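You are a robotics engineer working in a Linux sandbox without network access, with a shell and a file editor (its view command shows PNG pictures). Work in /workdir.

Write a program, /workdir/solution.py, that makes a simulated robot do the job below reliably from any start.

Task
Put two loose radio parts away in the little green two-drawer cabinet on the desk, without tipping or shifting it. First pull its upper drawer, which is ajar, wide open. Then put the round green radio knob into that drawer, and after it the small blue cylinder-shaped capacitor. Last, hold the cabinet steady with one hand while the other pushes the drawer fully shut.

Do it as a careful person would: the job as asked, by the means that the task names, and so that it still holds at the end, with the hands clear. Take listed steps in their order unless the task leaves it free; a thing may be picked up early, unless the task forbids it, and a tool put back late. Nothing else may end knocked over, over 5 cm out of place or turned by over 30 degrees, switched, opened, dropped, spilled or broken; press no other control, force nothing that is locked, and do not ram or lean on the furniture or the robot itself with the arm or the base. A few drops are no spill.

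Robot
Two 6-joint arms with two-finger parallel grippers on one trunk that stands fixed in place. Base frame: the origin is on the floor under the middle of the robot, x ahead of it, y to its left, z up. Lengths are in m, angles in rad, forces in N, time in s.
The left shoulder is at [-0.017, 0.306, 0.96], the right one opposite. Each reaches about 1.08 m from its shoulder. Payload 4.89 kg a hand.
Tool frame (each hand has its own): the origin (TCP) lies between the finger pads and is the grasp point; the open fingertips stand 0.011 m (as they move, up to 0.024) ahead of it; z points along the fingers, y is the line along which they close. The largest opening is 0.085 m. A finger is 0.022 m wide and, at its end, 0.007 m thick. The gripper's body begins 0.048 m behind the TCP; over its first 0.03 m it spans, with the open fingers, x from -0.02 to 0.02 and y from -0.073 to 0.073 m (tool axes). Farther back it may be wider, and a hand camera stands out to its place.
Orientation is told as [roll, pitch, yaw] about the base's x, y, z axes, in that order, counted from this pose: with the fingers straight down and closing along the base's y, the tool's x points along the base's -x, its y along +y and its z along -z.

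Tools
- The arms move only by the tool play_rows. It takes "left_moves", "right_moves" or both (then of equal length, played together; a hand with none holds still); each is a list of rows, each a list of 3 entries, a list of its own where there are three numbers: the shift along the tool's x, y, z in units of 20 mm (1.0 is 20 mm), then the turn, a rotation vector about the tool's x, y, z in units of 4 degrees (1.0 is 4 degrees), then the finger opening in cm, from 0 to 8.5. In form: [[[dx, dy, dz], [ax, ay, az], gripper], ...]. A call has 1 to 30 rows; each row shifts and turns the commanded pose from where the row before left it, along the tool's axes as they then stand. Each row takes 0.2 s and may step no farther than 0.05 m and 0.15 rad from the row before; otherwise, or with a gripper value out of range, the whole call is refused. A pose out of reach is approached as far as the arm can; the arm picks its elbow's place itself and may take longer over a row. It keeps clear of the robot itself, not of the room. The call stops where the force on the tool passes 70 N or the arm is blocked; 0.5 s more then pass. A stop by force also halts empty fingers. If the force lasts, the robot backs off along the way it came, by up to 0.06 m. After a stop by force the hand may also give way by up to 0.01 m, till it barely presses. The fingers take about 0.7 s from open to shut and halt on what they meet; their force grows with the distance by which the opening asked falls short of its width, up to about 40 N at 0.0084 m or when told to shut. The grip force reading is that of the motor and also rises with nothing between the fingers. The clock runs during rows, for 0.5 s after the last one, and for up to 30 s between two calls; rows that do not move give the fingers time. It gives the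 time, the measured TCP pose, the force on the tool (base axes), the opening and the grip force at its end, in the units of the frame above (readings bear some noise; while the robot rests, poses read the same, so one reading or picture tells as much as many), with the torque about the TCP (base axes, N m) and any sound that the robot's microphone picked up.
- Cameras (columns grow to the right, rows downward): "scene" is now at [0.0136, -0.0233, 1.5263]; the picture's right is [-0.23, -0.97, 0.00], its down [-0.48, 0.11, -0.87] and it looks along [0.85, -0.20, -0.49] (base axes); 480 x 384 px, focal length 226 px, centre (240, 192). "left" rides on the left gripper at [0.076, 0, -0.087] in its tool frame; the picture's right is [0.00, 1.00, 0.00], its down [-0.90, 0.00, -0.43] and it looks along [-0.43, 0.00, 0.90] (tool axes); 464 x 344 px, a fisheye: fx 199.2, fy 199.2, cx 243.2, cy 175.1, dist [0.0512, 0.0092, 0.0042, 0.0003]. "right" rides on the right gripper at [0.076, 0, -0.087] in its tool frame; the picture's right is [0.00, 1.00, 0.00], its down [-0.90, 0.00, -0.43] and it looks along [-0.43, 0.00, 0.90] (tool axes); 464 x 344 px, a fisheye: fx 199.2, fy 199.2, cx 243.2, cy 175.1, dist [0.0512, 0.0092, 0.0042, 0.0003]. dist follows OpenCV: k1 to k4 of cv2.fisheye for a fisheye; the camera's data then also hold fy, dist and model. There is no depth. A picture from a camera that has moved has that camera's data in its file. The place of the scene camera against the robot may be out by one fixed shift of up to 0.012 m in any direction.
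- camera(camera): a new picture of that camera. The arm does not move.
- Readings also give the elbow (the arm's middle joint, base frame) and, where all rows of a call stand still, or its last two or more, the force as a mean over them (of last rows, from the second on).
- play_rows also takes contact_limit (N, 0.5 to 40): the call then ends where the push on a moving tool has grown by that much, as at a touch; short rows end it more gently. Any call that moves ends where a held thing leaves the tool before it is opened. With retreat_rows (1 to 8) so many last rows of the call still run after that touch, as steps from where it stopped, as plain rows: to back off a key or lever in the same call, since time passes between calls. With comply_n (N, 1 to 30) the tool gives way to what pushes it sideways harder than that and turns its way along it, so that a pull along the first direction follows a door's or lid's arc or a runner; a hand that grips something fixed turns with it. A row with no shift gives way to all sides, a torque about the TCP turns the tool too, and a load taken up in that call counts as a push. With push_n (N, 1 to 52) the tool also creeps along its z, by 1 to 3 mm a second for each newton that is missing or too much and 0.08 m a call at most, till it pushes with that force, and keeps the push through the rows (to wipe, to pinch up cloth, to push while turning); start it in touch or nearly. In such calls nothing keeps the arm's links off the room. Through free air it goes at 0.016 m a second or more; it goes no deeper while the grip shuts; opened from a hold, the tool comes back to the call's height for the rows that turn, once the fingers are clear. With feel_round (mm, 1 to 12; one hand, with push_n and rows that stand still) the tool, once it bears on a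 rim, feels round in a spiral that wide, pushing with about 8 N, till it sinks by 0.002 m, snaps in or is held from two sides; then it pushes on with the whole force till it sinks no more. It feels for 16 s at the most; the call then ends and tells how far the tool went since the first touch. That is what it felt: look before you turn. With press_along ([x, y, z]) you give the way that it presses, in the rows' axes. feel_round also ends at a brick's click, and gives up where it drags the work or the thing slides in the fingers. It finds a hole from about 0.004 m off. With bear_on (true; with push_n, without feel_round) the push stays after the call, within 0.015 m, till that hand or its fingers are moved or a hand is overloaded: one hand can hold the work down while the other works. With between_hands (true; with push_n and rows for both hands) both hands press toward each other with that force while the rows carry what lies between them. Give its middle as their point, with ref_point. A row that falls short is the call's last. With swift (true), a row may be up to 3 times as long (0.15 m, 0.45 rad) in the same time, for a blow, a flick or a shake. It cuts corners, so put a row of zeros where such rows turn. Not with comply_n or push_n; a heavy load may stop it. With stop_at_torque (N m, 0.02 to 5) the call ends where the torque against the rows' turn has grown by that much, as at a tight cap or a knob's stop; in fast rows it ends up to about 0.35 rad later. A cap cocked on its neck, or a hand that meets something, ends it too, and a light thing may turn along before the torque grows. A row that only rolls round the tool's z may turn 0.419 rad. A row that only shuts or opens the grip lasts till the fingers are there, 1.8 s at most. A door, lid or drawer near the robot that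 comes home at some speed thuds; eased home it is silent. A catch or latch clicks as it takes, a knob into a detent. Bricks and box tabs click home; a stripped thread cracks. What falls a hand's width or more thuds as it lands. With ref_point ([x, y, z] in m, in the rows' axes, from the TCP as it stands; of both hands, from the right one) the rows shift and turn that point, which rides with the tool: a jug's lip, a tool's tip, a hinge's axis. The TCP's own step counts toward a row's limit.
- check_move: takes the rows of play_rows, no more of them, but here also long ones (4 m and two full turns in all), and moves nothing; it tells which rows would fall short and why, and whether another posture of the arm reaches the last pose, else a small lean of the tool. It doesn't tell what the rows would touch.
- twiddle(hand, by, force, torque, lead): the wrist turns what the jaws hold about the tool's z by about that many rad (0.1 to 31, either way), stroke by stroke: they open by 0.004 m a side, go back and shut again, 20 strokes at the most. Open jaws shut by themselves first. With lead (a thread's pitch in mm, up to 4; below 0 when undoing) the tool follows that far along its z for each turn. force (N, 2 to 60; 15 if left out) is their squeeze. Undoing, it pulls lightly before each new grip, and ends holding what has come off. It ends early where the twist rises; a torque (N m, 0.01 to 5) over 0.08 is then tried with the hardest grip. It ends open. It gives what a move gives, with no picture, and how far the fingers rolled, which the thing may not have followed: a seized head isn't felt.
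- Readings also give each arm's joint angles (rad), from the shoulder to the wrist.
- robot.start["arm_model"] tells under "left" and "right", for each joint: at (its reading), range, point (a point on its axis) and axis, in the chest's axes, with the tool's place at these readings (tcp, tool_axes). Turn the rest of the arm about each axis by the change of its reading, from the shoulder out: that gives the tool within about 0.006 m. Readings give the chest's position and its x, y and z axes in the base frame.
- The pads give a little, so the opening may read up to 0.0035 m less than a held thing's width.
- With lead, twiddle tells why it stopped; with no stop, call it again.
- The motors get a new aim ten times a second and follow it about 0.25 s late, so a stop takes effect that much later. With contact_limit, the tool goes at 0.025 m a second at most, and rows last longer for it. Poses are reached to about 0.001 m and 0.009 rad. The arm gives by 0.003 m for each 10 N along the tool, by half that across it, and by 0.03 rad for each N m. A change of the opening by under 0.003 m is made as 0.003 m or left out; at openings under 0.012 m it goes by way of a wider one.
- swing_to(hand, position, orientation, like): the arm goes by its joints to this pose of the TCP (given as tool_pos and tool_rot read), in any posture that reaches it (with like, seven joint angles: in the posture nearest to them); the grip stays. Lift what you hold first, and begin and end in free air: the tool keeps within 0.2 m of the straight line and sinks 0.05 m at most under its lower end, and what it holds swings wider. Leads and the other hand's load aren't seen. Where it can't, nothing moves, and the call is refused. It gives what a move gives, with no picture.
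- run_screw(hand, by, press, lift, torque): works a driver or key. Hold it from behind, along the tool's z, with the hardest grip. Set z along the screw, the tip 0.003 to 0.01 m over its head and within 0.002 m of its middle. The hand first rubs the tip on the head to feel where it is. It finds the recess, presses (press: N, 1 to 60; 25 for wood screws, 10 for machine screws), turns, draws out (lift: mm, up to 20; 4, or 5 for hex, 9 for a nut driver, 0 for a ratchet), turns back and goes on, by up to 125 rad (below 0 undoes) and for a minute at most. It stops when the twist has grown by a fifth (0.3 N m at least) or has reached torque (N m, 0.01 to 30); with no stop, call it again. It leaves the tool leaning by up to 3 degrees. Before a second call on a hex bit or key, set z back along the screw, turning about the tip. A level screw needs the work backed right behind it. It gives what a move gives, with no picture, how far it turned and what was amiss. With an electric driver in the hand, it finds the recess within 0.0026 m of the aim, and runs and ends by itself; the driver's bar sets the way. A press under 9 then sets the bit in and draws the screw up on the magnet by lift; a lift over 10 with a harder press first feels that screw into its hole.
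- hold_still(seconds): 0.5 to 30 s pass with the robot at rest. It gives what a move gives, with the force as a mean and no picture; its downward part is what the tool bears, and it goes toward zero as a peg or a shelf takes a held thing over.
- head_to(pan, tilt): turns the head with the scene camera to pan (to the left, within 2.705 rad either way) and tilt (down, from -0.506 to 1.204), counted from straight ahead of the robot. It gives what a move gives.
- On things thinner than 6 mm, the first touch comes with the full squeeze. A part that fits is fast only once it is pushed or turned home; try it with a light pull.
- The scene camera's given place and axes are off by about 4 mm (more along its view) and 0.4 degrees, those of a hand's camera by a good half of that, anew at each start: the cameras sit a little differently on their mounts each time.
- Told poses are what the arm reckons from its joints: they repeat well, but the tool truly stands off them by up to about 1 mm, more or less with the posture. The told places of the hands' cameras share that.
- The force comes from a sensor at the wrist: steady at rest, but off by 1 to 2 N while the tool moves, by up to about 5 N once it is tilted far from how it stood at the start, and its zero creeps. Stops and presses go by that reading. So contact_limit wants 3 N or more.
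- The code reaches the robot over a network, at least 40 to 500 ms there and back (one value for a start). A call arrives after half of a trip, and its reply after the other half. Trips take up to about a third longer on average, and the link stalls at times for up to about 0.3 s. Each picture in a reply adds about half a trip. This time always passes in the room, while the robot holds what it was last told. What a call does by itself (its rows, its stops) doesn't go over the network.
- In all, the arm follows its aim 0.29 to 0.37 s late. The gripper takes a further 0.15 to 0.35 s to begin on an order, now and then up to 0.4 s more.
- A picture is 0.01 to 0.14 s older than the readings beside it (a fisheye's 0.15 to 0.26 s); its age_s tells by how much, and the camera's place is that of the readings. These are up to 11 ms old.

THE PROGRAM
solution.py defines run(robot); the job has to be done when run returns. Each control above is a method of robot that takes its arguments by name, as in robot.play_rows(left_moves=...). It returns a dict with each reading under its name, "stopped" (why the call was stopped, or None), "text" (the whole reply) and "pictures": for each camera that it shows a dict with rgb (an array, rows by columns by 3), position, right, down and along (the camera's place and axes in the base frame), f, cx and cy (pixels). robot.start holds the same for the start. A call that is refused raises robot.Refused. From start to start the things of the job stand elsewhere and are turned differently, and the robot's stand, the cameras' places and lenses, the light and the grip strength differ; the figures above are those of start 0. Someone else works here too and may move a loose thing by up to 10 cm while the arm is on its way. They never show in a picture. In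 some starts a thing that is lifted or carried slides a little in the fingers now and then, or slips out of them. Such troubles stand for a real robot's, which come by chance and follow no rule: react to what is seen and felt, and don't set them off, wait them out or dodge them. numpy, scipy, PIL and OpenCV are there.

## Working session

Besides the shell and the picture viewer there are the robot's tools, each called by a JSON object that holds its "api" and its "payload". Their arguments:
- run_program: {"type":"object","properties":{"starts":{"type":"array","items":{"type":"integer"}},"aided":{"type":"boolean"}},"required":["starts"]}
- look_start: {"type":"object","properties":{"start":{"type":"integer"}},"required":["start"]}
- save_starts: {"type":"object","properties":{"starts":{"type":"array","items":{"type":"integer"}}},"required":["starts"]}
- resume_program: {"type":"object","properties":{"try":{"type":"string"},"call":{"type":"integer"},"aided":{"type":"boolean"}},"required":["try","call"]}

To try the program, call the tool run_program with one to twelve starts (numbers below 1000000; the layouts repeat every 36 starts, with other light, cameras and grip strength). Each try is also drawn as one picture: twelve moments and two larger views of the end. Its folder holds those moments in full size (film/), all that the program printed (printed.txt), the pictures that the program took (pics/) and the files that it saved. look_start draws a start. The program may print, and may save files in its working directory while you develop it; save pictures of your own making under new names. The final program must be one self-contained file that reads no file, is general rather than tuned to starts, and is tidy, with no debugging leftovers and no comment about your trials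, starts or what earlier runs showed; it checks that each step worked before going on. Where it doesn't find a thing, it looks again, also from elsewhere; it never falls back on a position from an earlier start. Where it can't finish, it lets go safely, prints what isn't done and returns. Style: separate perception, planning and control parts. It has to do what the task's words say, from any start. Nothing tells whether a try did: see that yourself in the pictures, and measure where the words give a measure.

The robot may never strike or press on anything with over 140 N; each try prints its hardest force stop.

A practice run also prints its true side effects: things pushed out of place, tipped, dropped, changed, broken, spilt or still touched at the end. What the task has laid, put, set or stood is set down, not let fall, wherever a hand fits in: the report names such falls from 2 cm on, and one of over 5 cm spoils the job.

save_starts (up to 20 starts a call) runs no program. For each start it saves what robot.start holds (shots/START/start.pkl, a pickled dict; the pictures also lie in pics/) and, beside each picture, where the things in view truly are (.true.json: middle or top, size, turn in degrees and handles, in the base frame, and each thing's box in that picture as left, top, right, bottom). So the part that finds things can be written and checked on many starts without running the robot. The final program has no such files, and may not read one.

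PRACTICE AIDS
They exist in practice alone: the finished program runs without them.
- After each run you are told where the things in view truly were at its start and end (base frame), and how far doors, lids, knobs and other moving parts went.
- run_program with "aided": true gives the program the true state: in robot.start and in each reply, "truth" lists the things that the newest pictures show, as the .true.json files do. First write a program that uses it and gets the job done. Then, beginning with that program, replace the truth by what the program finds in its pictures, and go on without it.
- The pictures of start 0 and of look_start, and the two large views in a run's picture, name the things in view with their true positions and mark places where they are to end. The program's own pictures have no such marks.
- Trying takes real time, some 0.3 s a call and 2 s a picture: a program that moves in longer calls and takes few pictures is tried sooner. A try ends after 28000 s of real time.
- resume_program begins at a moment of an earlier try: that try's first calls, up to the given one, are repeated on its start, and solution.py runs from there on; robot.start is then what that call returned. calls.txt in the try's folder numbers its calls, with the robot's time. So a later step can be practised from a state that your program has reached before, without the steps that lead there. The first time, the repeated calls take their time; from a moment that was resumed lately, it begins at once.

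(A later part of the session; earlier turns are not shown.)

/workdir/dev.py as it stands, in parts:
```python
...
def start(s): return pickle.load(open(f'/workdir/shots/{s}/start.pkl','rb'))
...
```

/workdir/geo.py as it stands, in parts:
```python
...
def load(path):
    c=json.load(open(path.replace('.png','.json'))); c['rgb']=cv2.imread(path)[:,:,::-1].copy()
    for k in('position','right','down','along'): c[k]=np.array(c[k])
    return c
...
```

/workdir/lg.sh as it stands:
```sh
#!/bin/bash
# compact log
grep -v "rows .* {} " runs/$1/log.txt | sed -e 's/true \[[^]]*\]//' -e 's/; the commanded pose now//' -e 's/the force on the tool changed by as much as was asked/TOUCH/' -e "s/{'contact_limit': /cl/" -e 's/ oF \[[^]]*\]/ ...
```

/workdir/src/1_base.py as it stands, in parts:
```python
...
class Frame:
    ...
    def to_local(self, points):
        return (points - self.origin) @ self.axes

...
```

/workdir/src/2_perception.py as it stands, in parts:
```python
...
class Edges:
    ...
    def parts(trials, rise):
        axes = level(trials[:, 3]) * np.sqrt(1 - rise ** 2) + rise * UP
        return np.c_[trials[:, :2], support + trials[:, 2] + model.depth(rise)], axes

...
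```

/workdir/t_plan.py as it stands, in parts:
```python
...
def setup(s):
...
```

View /workdir/v/a.png

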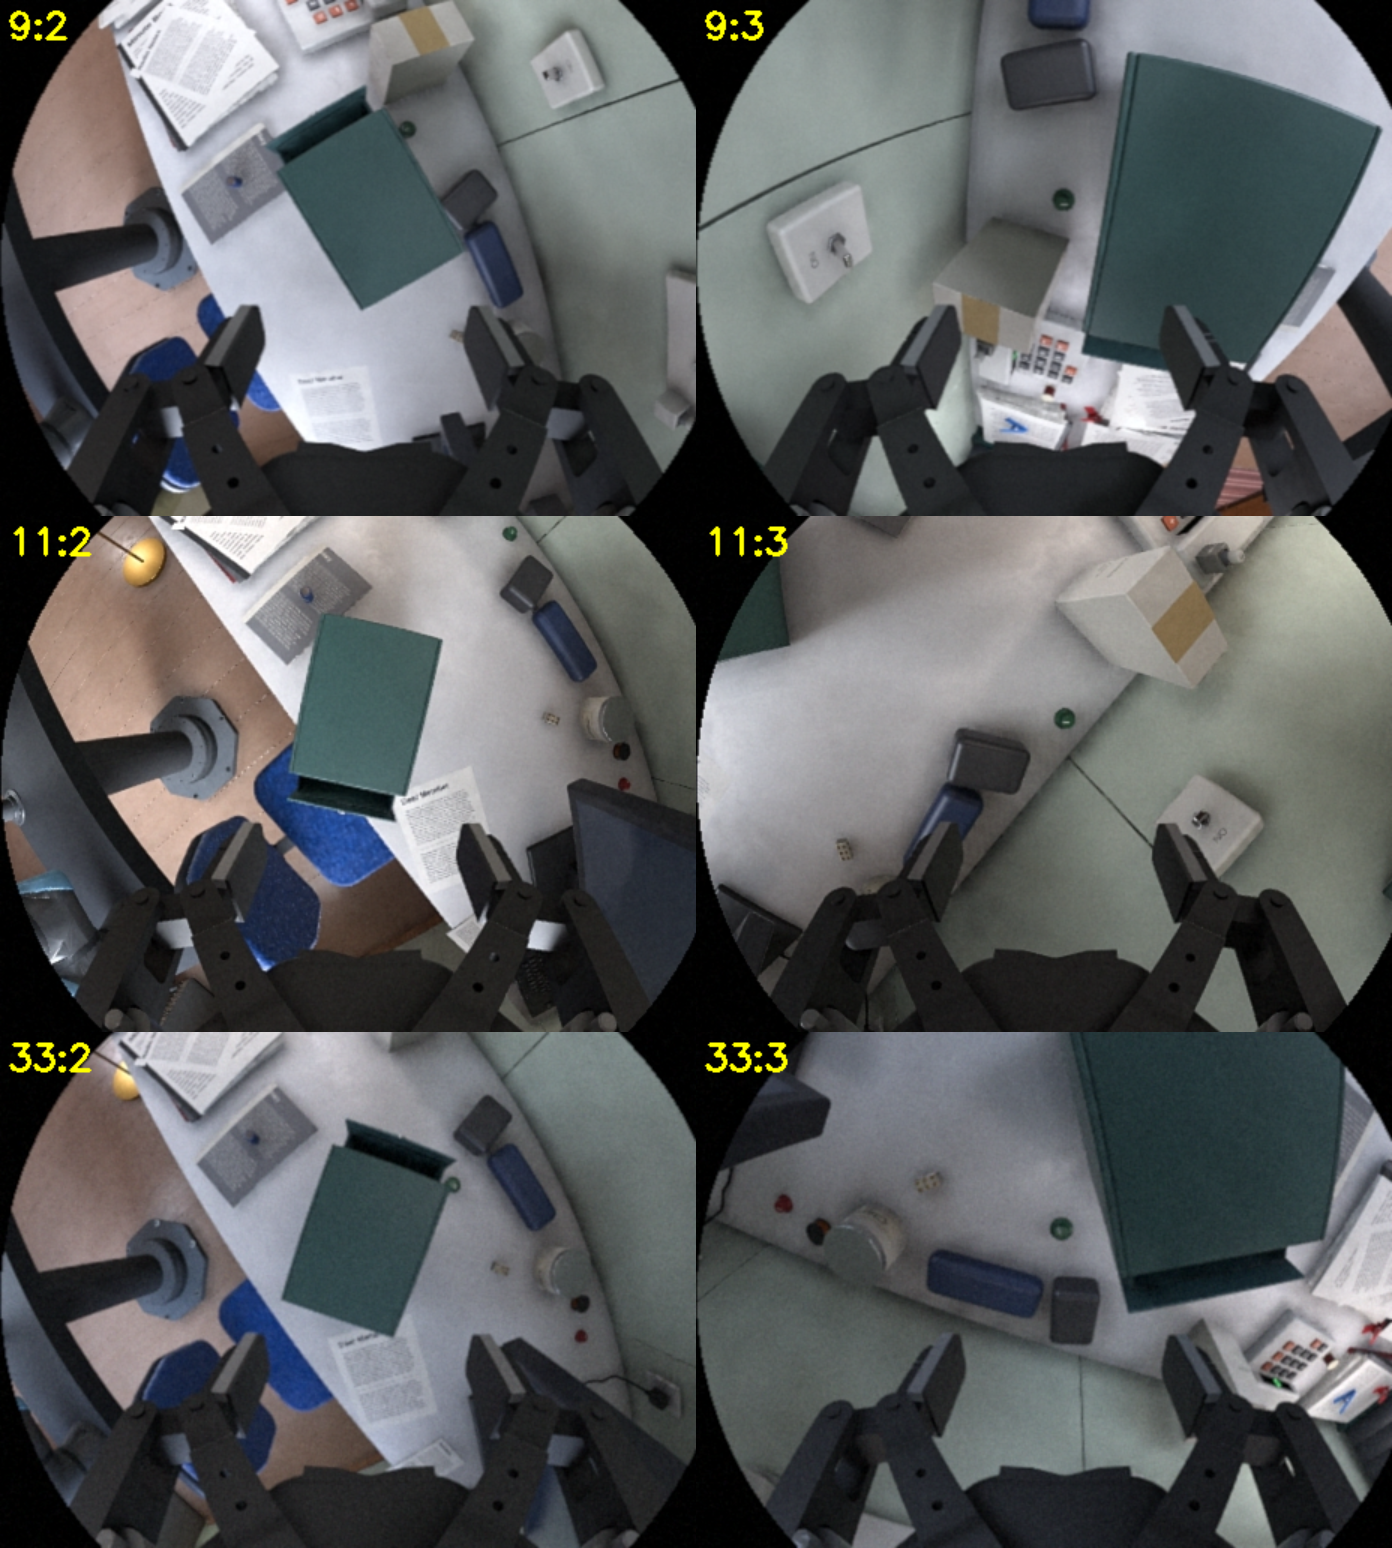

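{"api": "run_program", "payload": {"starts": [12,14,17,21,22,26], "aided": true}}

```text
start 12: the program ran to its end; ended at 235 s after 51 calls; force stops 0; side effects: none; picture: runs/021_start12/film.png
truly, at the start (base frame, m): upper card file drawer middle [0.803, -0.418, 0.869], slid to 0.025 (shut 0.0, open 0.116); inside of the upper card file drawer top [0.816, -0.42, 0.846], turned -97.0 degrees; capacitor middle [0.73, -0.15, 0.755], turned -90.0 degrees; card file middle [0.85, -0.424, 0.835], turned -97.0 degrees
truly, at the end (base frame, m): upper card file drawer middle [0.717, -0.407, 0.869], slid to 0.112 (shut 0.0, open 0.116); inside of the upper card file drawer top [0.729, -0.409, 0.846], turned -97.0 degrees; capacitor middle [0.73, -0.15, 0.755], turned -90.0 degrees; card file middle [0.85, -0.424, 0.835], turned -97.0 degrees
truly, parts that move: upper card file drawer slides from 0 (shut) to 116 (open) mm: 25 at the start, 25 to 112 on the way, 112 at the end; weather board reset key slides from 0 (shut) to 3 (open) mm: -0 at the start, -0 to -0 on the way, -0 at the end; lower card file drawer slides from 0 (shut) to 116 (open) mm: 0 at the start, 0 to 0 on the way, 0 at the end; desk light switch turns from 0 (shut) to 44 (open) degrees: 44 at the start, 44 to 44 on the way, 44 at the end
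Trying again: the knob cannot be taken with the drawer open.
Trying again: the knob cannot be taken with the drawer open.
Trying again: the knob cannot be taken with the drawer open.
Trying again: the knob cannot be taken with the drawer open.
Trying again: the knob cannot be taken with the drawer open.
Trying again: the knob cannot be taken with the drawer open.
Trying again: the knob cannot be taken with the drawer open.
Trying again: the knob cannot be taken with the drawer open.
Not done: put the knob in, put the capacitor in, shut the drawer.
pictures 16 real 459 s

start 14: the program ran to its end; ended at 1038 s after 373 calls; force stops 0; side effects: none; picture: runs/021_start14/film.png
truly, at the start (base frame, m): upper card file drawer middle [0.734, -0.4, 0.869], slid to 0.025 (shut 0.0, open 0.116); capacitor middle [0.73, -0.15, 0.755], turned -90.0 degrees; card file middle [0.777, -0.38, 0.835], turned -65.0 degrees
truly, at the end (base frame, m): upper card file drawer middle [0.734, -0.4, 0.869], slid to 0.025 (shut 0.0, open 0.116); capacitor middle [0.73, -0.15, 0.755], turned -90.0 degrees; card file middle [0.777, -0.38, 0.835], turned -65.0 degrees
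truly, parts that move: upper card file drawer slides from 0 (shut) to 116 (open) mm: 25 at the start, 25 to 25 on the way, 25 at the end; lower card file drawer slides from 0 (shut) to 116 (open) mm: 0 at the start, 0 to 0 on the way, 0 at the end; desk light switch turns from 0 (shut) to 44 (open) degrees: 44 at the start, 44 to 44 on the way, 44 at the end; adding machine total key slides from 0 (shut) to 3 (open) mm: -0 at the start, -0 to -0 on the way, -0 at the end; adding machine clear key slides from 0 (shut) to 3 (open) mm: -0 at the start, -0 to -0 on the way, -0 at the end; adding machine minus key slides from 0 (shut) to 3 (open) mm: -0 at the start, -0 to -0 on the way, -0 at the end; adding machine six key slides from 0 (shut) to 3 (open) mm: -0 at the start, -0 to -0 on the way, -0 at the end; adding machine three key slides from 0 (shut) to 3 (open) mm: -0 at the start, -0 to -0 on the way, -0 at the end
Trying again: the knob is nowhere to be seen.
Trying again: the knob is nowhere to be seen.
Trying again: the knob is nowhere to be seen.
Trying again: the knob is nowhere to be seen.
Trying again: the knob is nowhere to be seen.
Trying again: the knob is nowhere to be seen.
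Trying again: the knob is nowhere to be seen.
Trying again: the knob is nowhere to be seen.
Not done: open the drawer, put the knob in, put the capacitor in, shut the drawer.
pictures 171 real 1615 s

start 17: the program ran to its end; ended at 358 s after 115 calls; force stops 0; side effects: none; picture: runs/021_start17/film.png
truly, at the start (base frame, m): upper card file drawer middle [0.728, -0.458, 0.869], slid to 0.025 (shut 0.0, open 0.116); capacitor middle [0.73, -0.2, 0.755], turned -90.0 degrees; card file middle [0.772, -0.44, 0.835], turned -67.0 degrees
truly, at the end (base frame, m): upper card file drawer middle [0.751, -0.449, 0.869], slid to 0.0 (shut 0.0, open 0.116); capacitor middle [0.736, -0.452, 0.861], turned -136.0 degrees; card file middle [0.772, -0.44, 0.835], turned -67.0 degrees
truly, parts that move: upper card file drawer slides from 0 (shut) to 116 (open) mm: 25 at the start, -0 to 111.3 on the way, 0 at the end; lower card file drawer slides from 0 (shut) to 116 (open) mm: 0 at the start, 0 to 0 on the way, 0 at the end; desk light switch turns from 0 (shut) to 44 (open) degrees: 44 at the start, 44 to 44 on the way, 44 at the end; swivel chair seat turns from 0 (shut) to 360 (open) degrees: 0 at the start, 0 to 0 on the way, 0 at the end; weather board reset key slides from 0 (shut) to 3 (open) mm: -0 at the start, -0 to -0 on the way, -0 at the end; adding machine total key slides from 0 (shut) to 3 (open) mm: -0 at the start, -0 to -0 on the way, -0 at the end; adding machine three key slides from 0 (shut) to 3 (open) mm: -0 at the start, -0 to -0 on the way, -0 at the end; adding machine minus key slides from 0 (shut) to 3 (open) mm: -0 at the start, -0 to -0 on the way, -0 at the end
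Trying again: the knob is not in the fingers.
Done: both parts are in the drawer, and it is shut.
pictures 23 real 665 s

start 21: the program ran to its end; ended at 378 s after 118 calls; force stops 0; side effects: none; picture: runs/021_start21/film.png
truly, at the start (base frame, m): upper card file drawer middle [0.775, -0.29, 0.869], slid to 0.025 (shut 0.0, open 0.116); capacitor middle [0.73, -0.15, 0.755], turned -90.0 degrees; card file middle [0.769, -0.337, 0.835], turned 173.0 degrees
truly, at the end (base frame, m): upper card file drawer middle [0.772, -0.315, 0.869], slid to 0.0 (shut 0.0, open 0.116); card file middle [0.769, -0.337, 0.835], turned 173.0 degrees
truly, parts that move: upper card file drawer slides from 0 (shut) to 116 (open) mm: 25 at the start, -0 to 112.9 on the way, 0 at the end; lower card file drawer slides from 0 (shut) to 116 (open) mm: 0 at the start, 0 to 0 on the way, 0 at the end; desk light switch turns from 0 (shut) to 44 (open) degrees: 44 at the start, 44 to 44 on the way, 44 at the end; adding machine total key slides from 0 (shut) to 3 (open) mm: -0 at the start, -0 to -0 on the way, -0 at the end; adding machine minus key slides from 0 (shut) to 3 (open) mm: -0 at the start, -0 to -0 on the way, -0 at the end; adding machine three key slides from 0 (shut) to 3 (open) mm: -0 at the start, -0 to -0 on the way, -0 at the end; adding machine clear key slides from 0 (shut) to 3 (open) mm: -0 at the start, -0 to -0 on the way, -0 at the end; adding machine plus key slides from 0 (shut) to 3 (open) mm: -0 at the start, -0 to -0 on the way, -0 at the end
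Trying again: the knob is not in the fingers.
Done: both parts are in the drawer, and it is shut.
pictures 23 real 708 s

start 22: the program ran to its end; ended at 197 s after 46 calls; force stops 0; side effects: none; picture: runs/021_start22/film.png
truly, at the start (base frame, m): upper card file drawer middle [0.745, -0.393, 0.869], slid to 0.025 (shut 0.0, open 0.116); inside of the upper card file drawer top [0.757, -0.389, 0.846], turned -72.0 degrees; capacitor middle [0.73, -0.15, 0.755], turned -90.0 degrees; card file middle [0.79, -0.379, 0.835], turned -72.0 degrees
truly, at the end (base frame, m): upper card file drawer middle [0.662, -0.42, 0.869], slid to 0.1118 (shut 0.0, open 0.116); radio knob middle [1.08, -0.251, 0.743], turned 163.0 degrees; inside of the upper card file drawer top [0.674, -0.416, 0.846], turned -72.0 degrees; capacitor middle [0.73, -0.15, 0.755], turned -90.0 degrees; card file middle [0.79, -0.379, 0.835], turned -72.0 degrees
truly, parts that move: upper card file drawer slides from 0 (shut) to 116 (open) mm: 25 at the start, 25 to 111.8 on the way, 111.8 at the end; lower card file drawer slides from 0 (shut) to 116 (open) mm: 0 at the start, 0 to 0 on the way, 0 at the end; desk light switch turns from 0 (shut) to 44 (open) degrees: 44 at the start, 44 to 44 on the way, 44 at the end; adding machine minus key slides from 0 (shut) to 3 (open) mm: -0 at the start, -0 to -0 on the way, -0 at the end; swivel chair seat turns from 0 (shut) to 360 (open) degrees: 0 at the start, 0 to 0 on the way, 0 at the end; weather board reset key slides from 0 (shut) to 3 (open) mm: -0 at the start, -0 to -0 on the way, -0 at the end
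Trying again: the knob cannot be taken with the drawer open.
Trying again: the knob cannot be taken with the drawer open.
Trying again: the knob cannot be taken with the drawer open.
Trying again: the knob cannot be taken with the drawer open.
Trying again: the knob cannot be taken with the drawer open.
Trying again: the knob cannot be taken with the drawer open.
Trying again: the knob cannot be taken with the drawer open.
Trying again: the knob cannot be taken with the drawer open.
Not done: put the knob in, put the capacitor in, shut the drawer.
pictures 16 real 384 s

start 26: the program ran to its end; ended at 226 s after 63 calls; force stops 0; side effects: none; picture: runs/021_start26/film.png
truly, at the start (base frame, m): upper card file drawer middle [0.721, -0.289, 0.869], slid to 0.025 (shut 0.0, open 0.116); capacitor middle [0.78, -0.15, 0.755], turned -90.0 degrees; card file middle [0.719, -0.336, 0.835], turned 178.0 degrees
truly, at the end (base frame, m): upper card file drawer middle [0.725, -0.205, 0.869], slid to 0.1086 (shut 0.0, open 0.116); radio knob middle [1.116, -0.158, 0.745], turned -56.0 degrees; inside of the upper card file drawer top [0.724, -0.218, 0.846], turned 178.0 degrees; capacitor middle [0.78, -0.15, 0.755], turned -90.0 degrees; card file middle [0.719, -0.336, 0.835], turned 178.0 degrees
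truly, parts that move: upper card file drawer slides from 0 (shut) to 116 (open) mm: 25 at the start, 25 to 108.6 on the way, 108.6 at the end; lower card file drawer slides from 0 (shut) to 116 (open) mm: 0 at the start, 0 to 0 on the way, 0 at the end; desk light switch turns from 0 (shut) to 44 (open) degrees: 44 at the start, 44 to 44 on the way, 44 at the end; adding machine total key slides from 0 (shut) to 3 (open) mm: -0 at the start, -0 to -0 on the way, -0 at the end; adding machine clear key slides from 0 (shut) to 3 (open) mm: -0 at the start, -0 to -0 on the way, -0 at the end; adding machine three key slides from 0 (shut) to 3 (open) mm: -0 at the start, -0 to -0 on the way, -0 at the end; adding machine minus key slides from 0 (shut) to 3 (open) mm: -0 at the start, -0 to -0 on the way, -0 at the end; adding machine plus key slides from 0 (shut) to 3 (open) mm: -0 at the start, -0 to -0 on the way, -0 at the end
Trying again: the knob is not in the fingers.
Trying again: the knob cannot be taken with the drawer open.
Trying again: the knob cannot be taken with the drawer open.
Trying again: the knob cannot be taken with the drawer open.
Trying again: the knob cannot be taken with the drawer open.
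Trying again: the knob cannot be taken with the drawer open.
Trying again: the knob cannot be taken with the drawer open.
Trying again: the knob cannot be taken with the drawer open.
Not done: put the knob in, put the capacitor in, shut the drawer.
pictures 19 real 440 s
```

```bash
cd /workdir; for s in 12 14 17 21 22 26 3 8; do echo "=== $s"; d=$(ls -d runs/02[01]_start$s); ./lg.sh $(basename $d) | grep -E "put .* knob|!!|Grasp" | head -14; done
python - <<'E'
import pickle,glob
for d in sorted(glob.glob('runs/02[01]_start*'))+['runs/010_start13']:
    sh=pickle.load(open(d+'/shots.pkl','rb'))
    ks=[]
    for s in sh:
        k=s['truth'].get('radio knob')
        if k and (not ks or ks[-1]!=k['centre']): ks.append(k['centre'])
    print(d,ks,[round(float(x),3) for x in sh[-1]['desk']])
E
```

```text
=== 12
  19.2    put 0.58 knob [ 1.0642 -0.1726  0.7435] up err [-1.8  0.4  0.5] tilt 0
  19.2    put 0.60 knob [ 1.0616 -0.1747  0.7435] up err [-4.4 -1.7  0.5] tilt 0
  19.2    plan right Grasp c78.1 m-2.00 [ 2.863 -0.001  0.97  -0.001 -0.005  0.956  0.216]
  19.2    plan right Grasp c75.2 m-1.79 [ 2.831  0.035  1.003 -0.002 -0.02   0.993  0.178]
  19.2    plan left Grasp c680.0 m-19.29 [ 2.446 -0.172  0.963  0.008 -0.     0.778  0.207]
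  19.2    plan left Grasp c684.0 m-19.28 [-0.462 -0.157 -0.947 -0.008 -0.004  0.938  0.126]
  34.6    put 0.90 knob [ 1.0644 -0.1766  0.7435] up err [-1.6 -3.6  0.5] tilt 0
  34.6    plan right Grasp c66.6 m-1.67 [ 2.89  -0.08   0.954  0.    -0.006  0.558  0.157]
  34.6    plan right Grasp c66.7 m-1.64 [ 2.853 -0.051  0.979 -0.001 -0.017  0.378  0.22 ]
  34.6    plan left Grasp c704.7 m-19.99 [ 2.504 -0.128  0.972  0.008 -0.006  0.593  0.202]
  34.6    plan left Grasp c692.7 m-19.62 [ 2.419 -0.029  0.971  0.008 -0.02   0.815  0.194]
  34.6    plan right Grasp c0.1 m2.43 [-0.441 -0.     0.106 -0.    -0.     0.896  0.148]
  34.6    plan left Grasp c0.2 m2.73 [-0.887 -0.    -0.073 -0.     0.     0.46   0.093]
 117.2    put 0.89 knob [ 1.0631 -0.1753  0.7435] up err [-2.9 -2.3  0.5] tilt 0
=== 14
 150.3 !! find the knob is nowhere to be seen
 284.8 !! find the knob is nowhere to be seen
 412.8 !! find the knob is nowhere to be seen
 518.7 !! find the knob is nowhere to be seen
 644.5 !! find the knob is nowhere to be seen
 755.9 !! find the knob is nowhere to be seen
 887.0 !! find the knob is nowhere to be seen
1028.5 !! find the knob is nowhere to be seen
=== 17
  19.1    put 0.43 knob [ 0.923  -0.1356  0.7435] up err [-3.  -3.6  0.5] tilt 0
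  19.1    put 0.54 knob [ 0.9236 -0.1351  0.7435] up err [-2.4 -3.1  0.5] tilt 0
  19.1    plan right Grasp c0.3 m2.24 [-0.135 -0.    -0.409  0.     0.     0.998  0.129]
  19.1    plan left Grasp c0.4 m2.02 [-0.531 -0.    -0.52   0.     0.     0.999  0.179]
  19.1    plan right Grasp c0.0 m3.41 [-2.003  0.    -0.027  0.     0.     0.979  0.051]
  19.1    plan left Grasp c0.1 m2.58 [-0.421  0.    -0.145  0.     0.     0.846  0.122]
  95.7    put 0.93 knob [ 0.9229 -0.1334  0.7435] up err [-3.1 -1.4  0.5] tilt 0
  95.7    plan right Grasp c0.3 m2.12 [-0.165 -0.    -0.389 -0.    -0.     0.989  0.211]
  95.7    plan left Grasp c0.7 m2.05 [-0.572  0.    -0.511  0.    -0.003  0.907  0.22 ]
 111.1    put 1.00 knob [ 0.927  -0.1323  0.7435] up err [ 1.  -0.3  0.5] tilt 0
 130.9 !! pick_up the knob is not in the fingers
 135.5    put 0.53 knob [ 0.9266 -0.1249  0.7435] up err [-1.4  5.1 -1.5] tilt 105
 140.5    put 0.92 knob [ 0.9257 -0.1305  0.7435] up err [-2.3 -0.5 -1.5] tilt 105
 140.5    plan right Grasp c0.4 m2.13 [-0.23   0.    -0.476 -0.    -0.     0.686  0.142]
=== 21
  40.4    put 0.50 knob [ 0.8867 -0.2722  0.7435] up err [2.7 1.8 0.5] tilt 0
  40.4    put 0.29 knob [ 0.8864 -0.2726  0.7435] up err [2.4 1.4 0.5] tilt 0
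  40.4    plan right Grasp c0.5 m1.60 [ 2.342  0.001 -0.162  0.     0.001  0.317  0.05 ]
  40.4    plan left Grasp c282.6 m-5.84 [ 2.284 -0.198  0.711  0.008  0.     0.12   0.135]
  40.4    plan left Grasp c282.0 m-5.81 [2.804 0.189 0.71  0.008 0.019 1.    0.22 ]
  40.4    plan right Grasp c0.4 m2.17 [ 0.052  0.    -0.508 -0.     0.     0.639  0.17 ]
  40.4    plan left Grasp c0.3 m2.23 [ 0.078  0.    -0.514 -0.     0.     0.998  0.092]
 121.8    put 0.30 knob [ 0.8859 -0.2718  0.7435] up err [1.9 2.2 0.5] tilt 0
 128.3    put 0.69 knob [ 0.8826 -0.2768  0.7435] up err [-1.4 -2.8  0.5] tilt 0
 128.3    plan right Grasp c0.5 m1.61 [ 2.377 -0.001 -0.188  0.     0.     0.058  0.181]
 128.3    plan left Grasp c284.0 m-6.67 [ 2.28  -0.162  0.756  0.008 -0.004  0.284  0.075]
 128.3    plan left Grasp c297.8 m-7.00 [-0.851  0.2   -0.77  -0.008 -0.006  0.762  0.22 ]
 145.4    put 1.00 knob [ 0.8831 -0.2731  0.7435] up err [-0.9  0.9  0.5] tilt 0
 154.6 !! pick_up the knob is not in the fingers
=== 22
  18.3    put 0.64 knob [ 1.078  -0.2516  0.7435] up err [-2.  -0.6  0.5] tilt 0
  18.3    plan right Grasp c114.9 m-2.93 [-2.309  0.168  0.421  0.008  0.005  0.579  0.207]
  18.3    plan right Grasp c119.9 m-2.81 [ 0.763 -0.101 -0.431 -0.008 -0.012  0.936  0.22 ]
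  18.3    plan left Grasp c1019.5 m-32.87 [ 2.471 -0.129  0.955  0.008 -0.006  0.931  0.22 ]
  18.3    plan left Grasp c1049.6 m-33.55 [-0.499 -0.044 -0.938 -0.006 -0.     0.763  0.218]
  27.6    put 0.91 knob [ 1.0762 -0.2504  0.7435] up err [-3.8  0.6  0.5] tilt 0
  27.6    plan right Grasp c122.1 m-3.08 [ 0.726 -0.133 -0.454 -0.004  0.     0.857  0.185]
  27.6    plan right Grasp c112.0 m-2.75 [ 0.686 -0.019 -0.442 -0.007 -0.018  0.85   0.205]
  27.6    plan left Grasp c1019.7 m-32.96 [-0.655  0.146 -0.933 -0.005  0.005  0.998  0.18 ]
  27.6    plan left Grasp c1005.8 m-32.18 [ 2.455 -0.114  0.975  0.008 -0.008  0.712  0.22 ]
  27.6    plan right Grasp c0.2 m2.28 [ 0.127  0.    -0.026 -0.     0.     0.748  0.174]
  27.6    plan left Grasp c0.2 m2.91 [-0.939 -0.    -0.091  0.    -0.     0.378  0.082]
 100.4    put 0.90 knob [ 1.0769 -0.2504  0.7435] up err [-3.1  0.6  0.5] tilt 0
 100.4    plan right Grasp c120.1 m-3.04 [ 0.751 -0.146 -0.442 -0.007 -0.     0.48   0.134]
=== 26
  18.9    put 0.60 knob [ 1.0475 -0.1929  0.7435] up err [-1.5 -1.9  0.5] tilt 0
  18.9    plan right Grasp c1.8 m1.08 [ 1.067 -0.    -0.806 -0.    -0.     0.456  0.122]
  18.9    plan left Grasp c598.9 m-18.95 [-0.383 -0.114 -0.936 -0.008 -0.006  0.418  0.127]
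  18.9    plan left Grasp c600.9 m-18.77 [-0.423 -0.131 -0.936 -0.008 -0.005  0.491  0.108]
  28.0    put 0.73 knob [ 1.0453 -0.1925  0.7435] up err [-3.7 -1.5  0.5] tilt 0
  30.5    plan right Grasp c0.2 m1.89 [-2.391 -0.    -0.144  0.    -0.     0.798  0.179]
  30.5    plan left Grasp c0.1 m2.49 [ 2.09   0.     0.181 -0.     0.     0.996  0.05 ]
  30.5    plan right Grasp c4.0 m0.80 [-1.673  0.001 -0.602 -0.008  0.002  0.661  0.131]
  30.5    plan right Grasp c3.1 m1.10 [-1.88   0.    -0.646 -0.001  0.018  0.233  0.104]
  30.5    plan left Grasp c1.1 m1.93 [ 1.445 -0.002  0.947  0.    -0.     0.983  0.109]
 100.7    put 0.90 knob [ 1.0447 -0.193   0.7435] up err [-4.3 -2.   0.5] tilt 0
 100.7    plan right Grasp c1.9 m1.13 [-2.04   0.027  0.812 -0.    -0.     0.311  0.085]
 100.7    plan left Grasp c572.1 m-18.00 [ 2.482 -0.149  0.961  0.008 -0.006  0.769  0.216]
 100.7    plan left Grasp c569.6 m-17.50 [ 2.375 -0.061  0.958  0.008 -0.02   0.486  0.161]
=== 3
  19.2    put 0.63 knob [ 0.9401 -0.3572  0.7435] up err [0.1 0.8 0.5] tilt 0
  19.2    plan right Grasp c0.3 m1.55 [ 2.644  0.     0.043  0.    -0.     1.     0.152]
  19.2    plan left Grasp c681.5 m-22.03 [-0.769 -0.19  -0.938 -0.008  0.     0.987  0.052]
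  19.2    plan left Grasp c683.5 m-22.07 [ 2.154 -0.198  0.962  0.008  0.004  0.294  0.117]
  19.2    plan right Grasp c0.2 m2.00 [ 2.559 -0.     0.231  0.    -0.     0.659  0.068]
  19.2    plan left Grasp c0.0 m2.93 [-0.966  0.    -0.083  0.     0.     0.996  0.051]
 103.0    put 0.88 knob [ 0.9384 -0.3576  0.7435] up err [-1.6  0.4  0.5] tilt 0
 103.0    plan right Grasp c0.4 m1.72 [ 0.301 -0.001 -0.034  0.    -0.     0.373  0.216]
 103.0    plan left Grasp c675.0 m-21.80 [-1.036  0.133 -0.935 -0.008  0.005  0.016  0.22 ]
 103.0    plan left Grasp c673.3 m-21.64 [-1.068  0.046 -0.93  -0.008  0.018  0.238  0.068]
 119.6    put 1.00 knob [ 0.9418 -0.3576  0.7435] up err [1.8 0.4 0.5] tilt 0
 169.5    put 1.00 knob [ 0.7181 -0.4562  0.8545] up err [-0.9 -1.2 -0.5] tilt 0
 173.6    plan right Grasp c0.1 m2.05 [-0.028  0.    -0.236  0.    -0.     0.966  0.05 ]
 173.6    plan left Grasp c0.1 m3.02 [-1.334 -0.    -0.088  0.    -0.     0.978  0.116]
=== 8
  19.9    put 0.30 knob [ 0.8627 -0.3201  0.7435] up err [ 3.7 -0.1  0.5] tilt 0
  19.9    plan right Grasp c0.7 m1.76 [ 2.568 -0.    -0.231 -0.     0.004  0.315  0.051]
  19.9    plan left Grasp c411.0 m-6.33 [2.673 0.2   0.737 0.008 0.006 0.411 0.052]
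  19.9    plan left Grasp c408.9 m-5.78 [ 2.049 -0.19   0.709  0.008 -0.012  0.294  0.063]
  19.9    plan right Grasp c0.2 m2.26 [-1.166  0.    -0.347  0.     0.     0.75   0.055]
  19.9    plan left Grasp c0.1 m2.26 [-1.573 -0.    -0.321  0.    -0.     0.974  0.051]
 107.7    put 0.90 knob [ 0.8591 -0.3239  0.7435] up err [ 0.1 -3.9  0.5] tilt 0
 107.7    plan right Grasp c1.6 m1.26 [-2.506 -0.    -0.226 -0.002 -0.006  0.142  0.22 ]
 107.7    plan left Grasp c409.0 m-6.50 [-0.544 -0.161 -0.747 -0.008 -0.006  0.98   0.178]
 107.7    plan left Grasp c414.7 m-6.72 [-0.604 -0.027 -0.755 -0.008 -0.019  0.979  0.115]
 131.7    put 1.00 knob [ 0.859  -0.3207  0.7435] up err [-0.  -0.7  0.5] tilt 0
 178.9    put 1.00 knob [ 0.7485 -0.274   0.8545] up err [ 1.5  2.  -0.5] tilt 0
 183.6    plan right Grasp c0.2 m2.22 [-1.203 -0.    -0.31  -0.    -0.     1.     0.082]
 183.6    plan left Grasp c0.5 m2.10 [ 1.564 -0.     0.602  0.    -0.     0.794  0.05 ]
runs/020_start11 [[1.104, -0.233, 0.743]] [0.583, -0.252, 0.001]
runs/020_start3 [[0.94, -0.358, 0.743], [0.711, -0.459, 0.98], [0.719, -0.455, 0.855]] [0.587, -0.261, -0.004]
runs/020_start33 [[1.008, -0.388, 0.743]] [0.627, -0.253, -0.004]
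runs/020_start7 [[0.829, 0.541, 0.743], [0.672, 0.223, 0.976], [0.657, 0.21, 0.855], [0.752, 0.273, 0.855]] [0.587, 0.243, 0.782]
runs/020_start8 [[0.859, -0.32, 0.743], [0.75, -0.27, 0.978], [0.747, -0.276, 0.855]] [0.583, -0.236, 0.002]
runs/020_start9 [[1.014, -0.191, 0.743]] [0.582, -0.243, 0.003]
runs/021_start12 [[1.066, -0.173, 0.743]] [0.584, -0.242, -0.002]
runs/021_start14 [[1.132, -0.211, 0.743], [1.06, -0.77, 0.743], [1.132, -0.211, 0.743], [1.06, -0.77, 0.743], [1.132, -0.211, 0.743], [1.06, -0.77, 0.743], [1.132, -0.211, 0.743], [1.06, -0.77, 0.743], [1.132, -0.211, 0.743], [1.06, -0.77, 0.743], [1.132, -0.211, 0.743], [1.06, -0.77, 0.743], [1.132, -0.211, 0.743], [1.06, -0.77, 0.743], [1.132, -0.211, 0.743], [1.06, -0.77, 0.743], [1.132, -0.211, 0.743], [1.06, -0.77, 0.743], [1.132, -0.211, 0.743], [1.06, -0.77, 0.743], [1.132, -0.211, 0.743], [1.06, -0.77, 0.743], [1.132, -0.211, 0.743], [1.06, -0.77, 0.743], [1.132, -0.211, 0.743], [1.06, -0.77, 0.743], [1.132, -0.211, 0.743], [1.06, -0.77, 0.743], [1.132, -0.211, 0.743], [1.06, -0.77, 0.743], [1.132, -0.211, 0.743], [1.06, -0.77, 0.743], [1.132, -0.211, 0.743], [1.06, -0.77, 0.743], [1.132, -0.211, 0.743], [1.06, -0.77, 0.743], [1.132, -0.211, 0.743], [1.06, -0.77, 0.743], [1.132, -0.211, 0.743], [1.06, -0.77, 0.743], [1.132, -0.211, 0.743], [1.06, -0.77, 0.743], [1.132, -0.211, 0.743], [1.06, -0.77, 0.743], [1.132, -0.211, 0.743], [1.06, -0.77, 0.743], [1.132, -0.211, 0.743], [1.06, -0.77, 0.743], [1.132, -0.211, 0.743], [1.06, -0.77, 0.743], [1.132, -0.211, 0.743], [1.06, -0.77, 0.743], [1.132, -0.211, 0.743], [1.06, -0.77, 0.743], [1.132, -0.211, 0.743], [1.06, -0.77, 0.743], [1.132, -0.211, 0.743], [1.06, -0.77, 0.743], [1.132, -0.211, 0.743], [1.06, -0.77, 0.743], [1.132, -0.211, 0.743]] [0.585, -0.248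, -0.01]
runs/021_start17 [[0.926, -0.132, 0.743], [0.928, -0.13, 0.745], [0.681, -0.484, 0.982], [0.678, -0.479, 0.857], [0.781, -0.436, 0.857]] [0.583, -0.286, 0.006]
runs/021_start21 [[0.884, -0.274, 0.743], [0.876, -0.344, 0.743], [0.779, -0.187, 0.978], [0.771, -0.174, 0.855]] [0.58, -0.235, -0.005]
runs/021_start22 [[1.08, -0.251, 0.743]] [0.584, -0.248, 0.004]
runs/021_start26 [[1.049, -0.191, 0.743], [1.116, -0.158, 0.745]] [0.635, -0.239, -0.004]
runs/010_start13 [[0.948, -0.286, 0.743], [0.701, -0.27, 0.973], [0.703, -0.28, 0.855], [0.794, -0.34, 0.855]] [0.588, -0.248, 0.003]
```

```bash
cd /workdir; cat > knobs.json <<'E'
{"3":[0.94,-0.358,0.743],"8":[0.859,-0.32,0.743],"9":[1.014,-0.191,0.743],"11":[1.104,-0.233,0.743],"12":[1.066,-0.173,0.743],"13":[0.948,-0.286,0.743],"14":[1.132,-0.211,0.743],"17":[0.926,-0.132,0.743],"21":[0.884,-0.274,0.743],"22":[1.08,-0.251,0.743],"26":[1.049,-0.191,0.743],"33":[1.008,-0.388,0.743]}
E
python - <<'E'
import t_plan as T,numpy as np
S=T.S
for s in range(36):
    W,P,rest=T.setup(s)
    a=P.arms['right']; k=W.parts[S.KNOB].centre
    if s==0: print(a.base,a.upper,a.fore,a.neck,a.offset,a.tool, P.arms['left'].base)
    print(s,'desk',W.desk.origin[:2].round(3),round(W.desk.yaw,2),'knob desk',W.desk.to_local(k)[:2].round(3),'r %.3f l %.3f'%(np.linalg.norm((k-a.base)[:2]),np.linalg.norm((k-P.arms['left'].base)[:2])),'cab',W.desk.to_local(W.cabinet.origin)[:2].round(3),'%4.0f'%np.degrees(W.cabinet.yaw-W.desk.yaw),'knob in cab',W.cabinet.to_local(k)[:2].round(3))
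d=T.start(0); print(d['arm_model']['right'])
E
```

```text
[ 0.0599 -0.4199  0.9601] 0.4250101782672116 0.3918855915257037 0.10006105323073806 0.13402055 0.24209392 [0.0599 0.4201 0.9601]
0 desk [ 0.635 -0.253] 0.0 knob desk [0.313 0.063] r 0.917 l 1.077 cab [ 0.229 -0.101] -155 knob in cab [-0.146 -0.113]
1 desk [ 0.585 -0.253] 0.0 knob desk [0.363 0.065] r 0.918 l 1.076 cab [ 0.147 -0.081]   74 knob in cab [ 0.2   -0.167]
2 desk [ 0.585 -0.253] 0.0 knob desk [0.364 0.145] r 0.942 l 1.034 cab [ 0.273 -0.088] -158 knob in cab [-0.172 -0.181]
3 desk [ 0.585 -0.253] 0.0 knob desk [ 0.355 -0.105] r 0.882 l 1.174 cab [ 0.146 -0.092] -108 knob in cab [-0.052  0.203]
4 desk [ 0.585 -0.253] 0.0 knob desk [0.167 0.011] r 0.715 l 0.958 cab [ 0.13  -0.156]  158 knob in cab [ 0.028 -0.169]
5 desk [ 0.585 -0.253] 0.0 knob desk [0.34 0.06] r 0.894 l 1.060 cab [ 0.282 -0.1  ]   57 knob in cab [0.166 0.039]Traceback (most recent call last):
  File "<stdin>", line 5, in <module>
KeyError: Kind(name='knob', cylinders=((0.014, 0.0, 0.005), (0.0095, 0.005, 0.017)), grip_width=0.019, tip_height=0.0065, shown_area=0.00045)
```

```bash
cd /workdir; python - <<'E'
import pickle,cv2,numpy as np
ims=[]
for s,ii in ((12,(3,)),(14,(2,3,4)),(22,(3,)),(26,(3,))):
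    sh=pickle.load(open(f'runs/021_start{s}/shots.pkl','rb'))
    for i in ii:
        ims.append(cv2.resize(cv2.putText(np.array(sh[i]['pic']['rgb'],np.uint8),f'{s}:{i}',(5,25),0,0.8,(255,255,0),2),None,fx=1.5,fy=1.5))
cv2.imwrite('v/a.png',np.vstack([np.hstack(ims[i:i+2]) for i in range(0,len(ims),2)])[...,::-1])
names={}
for s in (12,14,22,26):
    for x in pickle.load(open(f'runs/021_start{s}/shots.pkl','rb')):
        for n,t in x['truth'].items(): names.setdefault(n,(s,t))
for n,(s,t) in names.items(): print(s,n,{k:v for k,v in t.items() if k in('centre','size','yaw','foot_top_z','top')})
E
```

```text
12 upper card file drawer {'centre': [0.803, -0.418, 0.869]}
12 inside of the upper card file drawer {'top': [0.816, -0.42, 0.846], 'size': [0.1, 0.139], 'yaw': -97.0}
12 capacitor {'centre': [0.73, -0.15, 0.755], 'size': [0.018, 0.018, 0.028], 'yaw': -90.0, 'foot_top_z': [0.741, 0.77]}
12 card file {'centre': [0.85, -0.424, 0.835], 'size': [0.12, 0.16, 0.2], 'yaw': -97.0, 'foot_top_z': [0.735, 0.935]}
12 weather board reset key {'centre': [1.13, -0.52, 1.065]}
12 lower card file drawer {'centre': [0.828, -0.421, 0.771]}
12 booklet {'centre': [1.049, -0.014, 1.178], 'size': [0.15, 0.25, 0.007], 'yaw': -4.0, 'foot_top_z': [1.175, 1.182]}
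12 cellar key {'centre': [1.122, -0.66, 1.165], 'size': [0.03, 0.004, 0.084], 'yaw': -90.0, 'foot_top_z': [1.122, 1.207]}
12 water bill {'centre': [1.05, -0.015, 1.182]}
12 paperweight {'centre': [1.05, -0.33, 0.757], 'size': [0.06, 0.09, 0.045], 'yaw': -70.0, 'foot_top_z': [0.735, 0.78]}
12 radio knob {'centre': [1.066, -0.173, 0.743], 'size': [0.028, 0.028, 0.017], 'yaw': 72.0, 'foot_top_z': [0.735, 0.752]}
12 desk light switch {'centre': [1.114, -0.225, 0.966]}
12 terminal block {'centre': [0.96, -0.55, 0.742], 'size': [0.03, 0.016, 0.014], 'yaw': 129.0, 'foot_top_z': [0.735, 0.749]}
12 letterbox key {'centre': [1.122, -0.74, 1.165], 'size': [0.03, 0.004, 0.084], 'yaw': -90.0, 'foot_top_z': [1.122, 1.207]}
12 glasses case {'centre': [1.06, -0.45, 0.753], 'size': [0.15, 0.06, 0.036], 'yaw': -85.0, 'foot_top_z': [0.735, 0.771]}
12 storage tin {'centre': [1.05, -0.605, 0.77], 'size': [0.08, 0.08, 0.07], 'yaw': -90.0, 'foot_top_z': [0.735, 0.805]}
12 monitor {'centre': [0.85, -0.86, 0.94], 'size': [0.5, 0.16, 0.41], 'yaw': -104.0, 'foot_top_z': [0.735, 1.145]}
12 letter {'centre': [0.69, -0.616, 0.735]}
12 cardboard box {'centre': [1.05, -0.11, 0.81], 'size': [0.06, 0.11, 0.15], 'yaw': -90.0, 'foot_top_z': [0.735, 0.885]}
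12 wire spool {'centre': [1.08, -0.7, 0.744], 'size': [0.036, 0.036, 0.018], 'yaw': 55.0, 'foot_top_z': [0.735, 0.753]}
12 rechargeable battery {'centre': [1.121, -0.586, 1.057], 'size': [0.014, 0.014, 0.05], 'yaw': -90.0, 'foot_top_z': [1.032, 1.082]}
14 radio notes {'centre': [0.739, 0.107, 0.76]}
14 adding machine total key {'centre': [0.964, 0.035, 0.766]}
14 adding machine clear key {'centre': [0.937, 0.095, 0.766]}
14 adding machine minus key {'centre': [0.991, 0.035, 0.766]}
14 adding machine six key {'centre': [0.991, 0.065, 0.766]}
14 adding machine three key {'centre': [0.964, 0.065, 0.766]}
14 rent book {'centre': [0.65, -0.85, 0.737], 'size': [0.1, 0.14, 0.005], 'yaw': -84.0, 'foot_top_z': [0.735, 0.74]}
14 keyboard y key {'centre': [0.675, -1.021, 0.752]}
14 keyboard a key {'centre': [0.695, -1.017, 0.752]}
14 keyboard q key {'centre': [0.715, -1.013, 0.752]}
14 keyboard one key {'centre': [0.735, -1.009, 0.752]}
14 keyboard x key {'centre': [0.673, -1.041, 0.752]}
14 keyboard s key {'centre': [0.693, -1.037, 0.752]}
14 keyboard w key {'centre': [0.713, -1.033, 0.752]}
14 keyboard two key {'centre': [0.733, -1.029, 0.752]}
14 keyboard c key {'centre': [0.671, -1.061, 0.752]}
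14 keyboard d key {'centre': [0.691, -1.057, 0.752]}
14 keyboard three key {'centre': [0.731, -1.049, 0.752]}
14 adding machine plus key {'centre': [1.018, 0.035, 0.766]}
14 monitor plug {'centre': [1.137, -0.93, 0.86], 'size': [0.036, 0.04, 0.043], 'yaw': -90.0, 'foot_top_z': [0.84, 0.88]}
14 monitor cord {'centre': [1.055, -0.907, 0.754]}
22 swivel chair seat {'centre': [0.425, -0.519, 0.524]}
26 adding machine nine key {'centre': [1.068, 0.065, 0.766]}
26 adding machine {'centre': [1.058, 0.08, 0.783], 'size': [0.17, 0.185, 0.097], 'yaw': -90.0, 'foot_top_z': [0.735, 0.832]}
```

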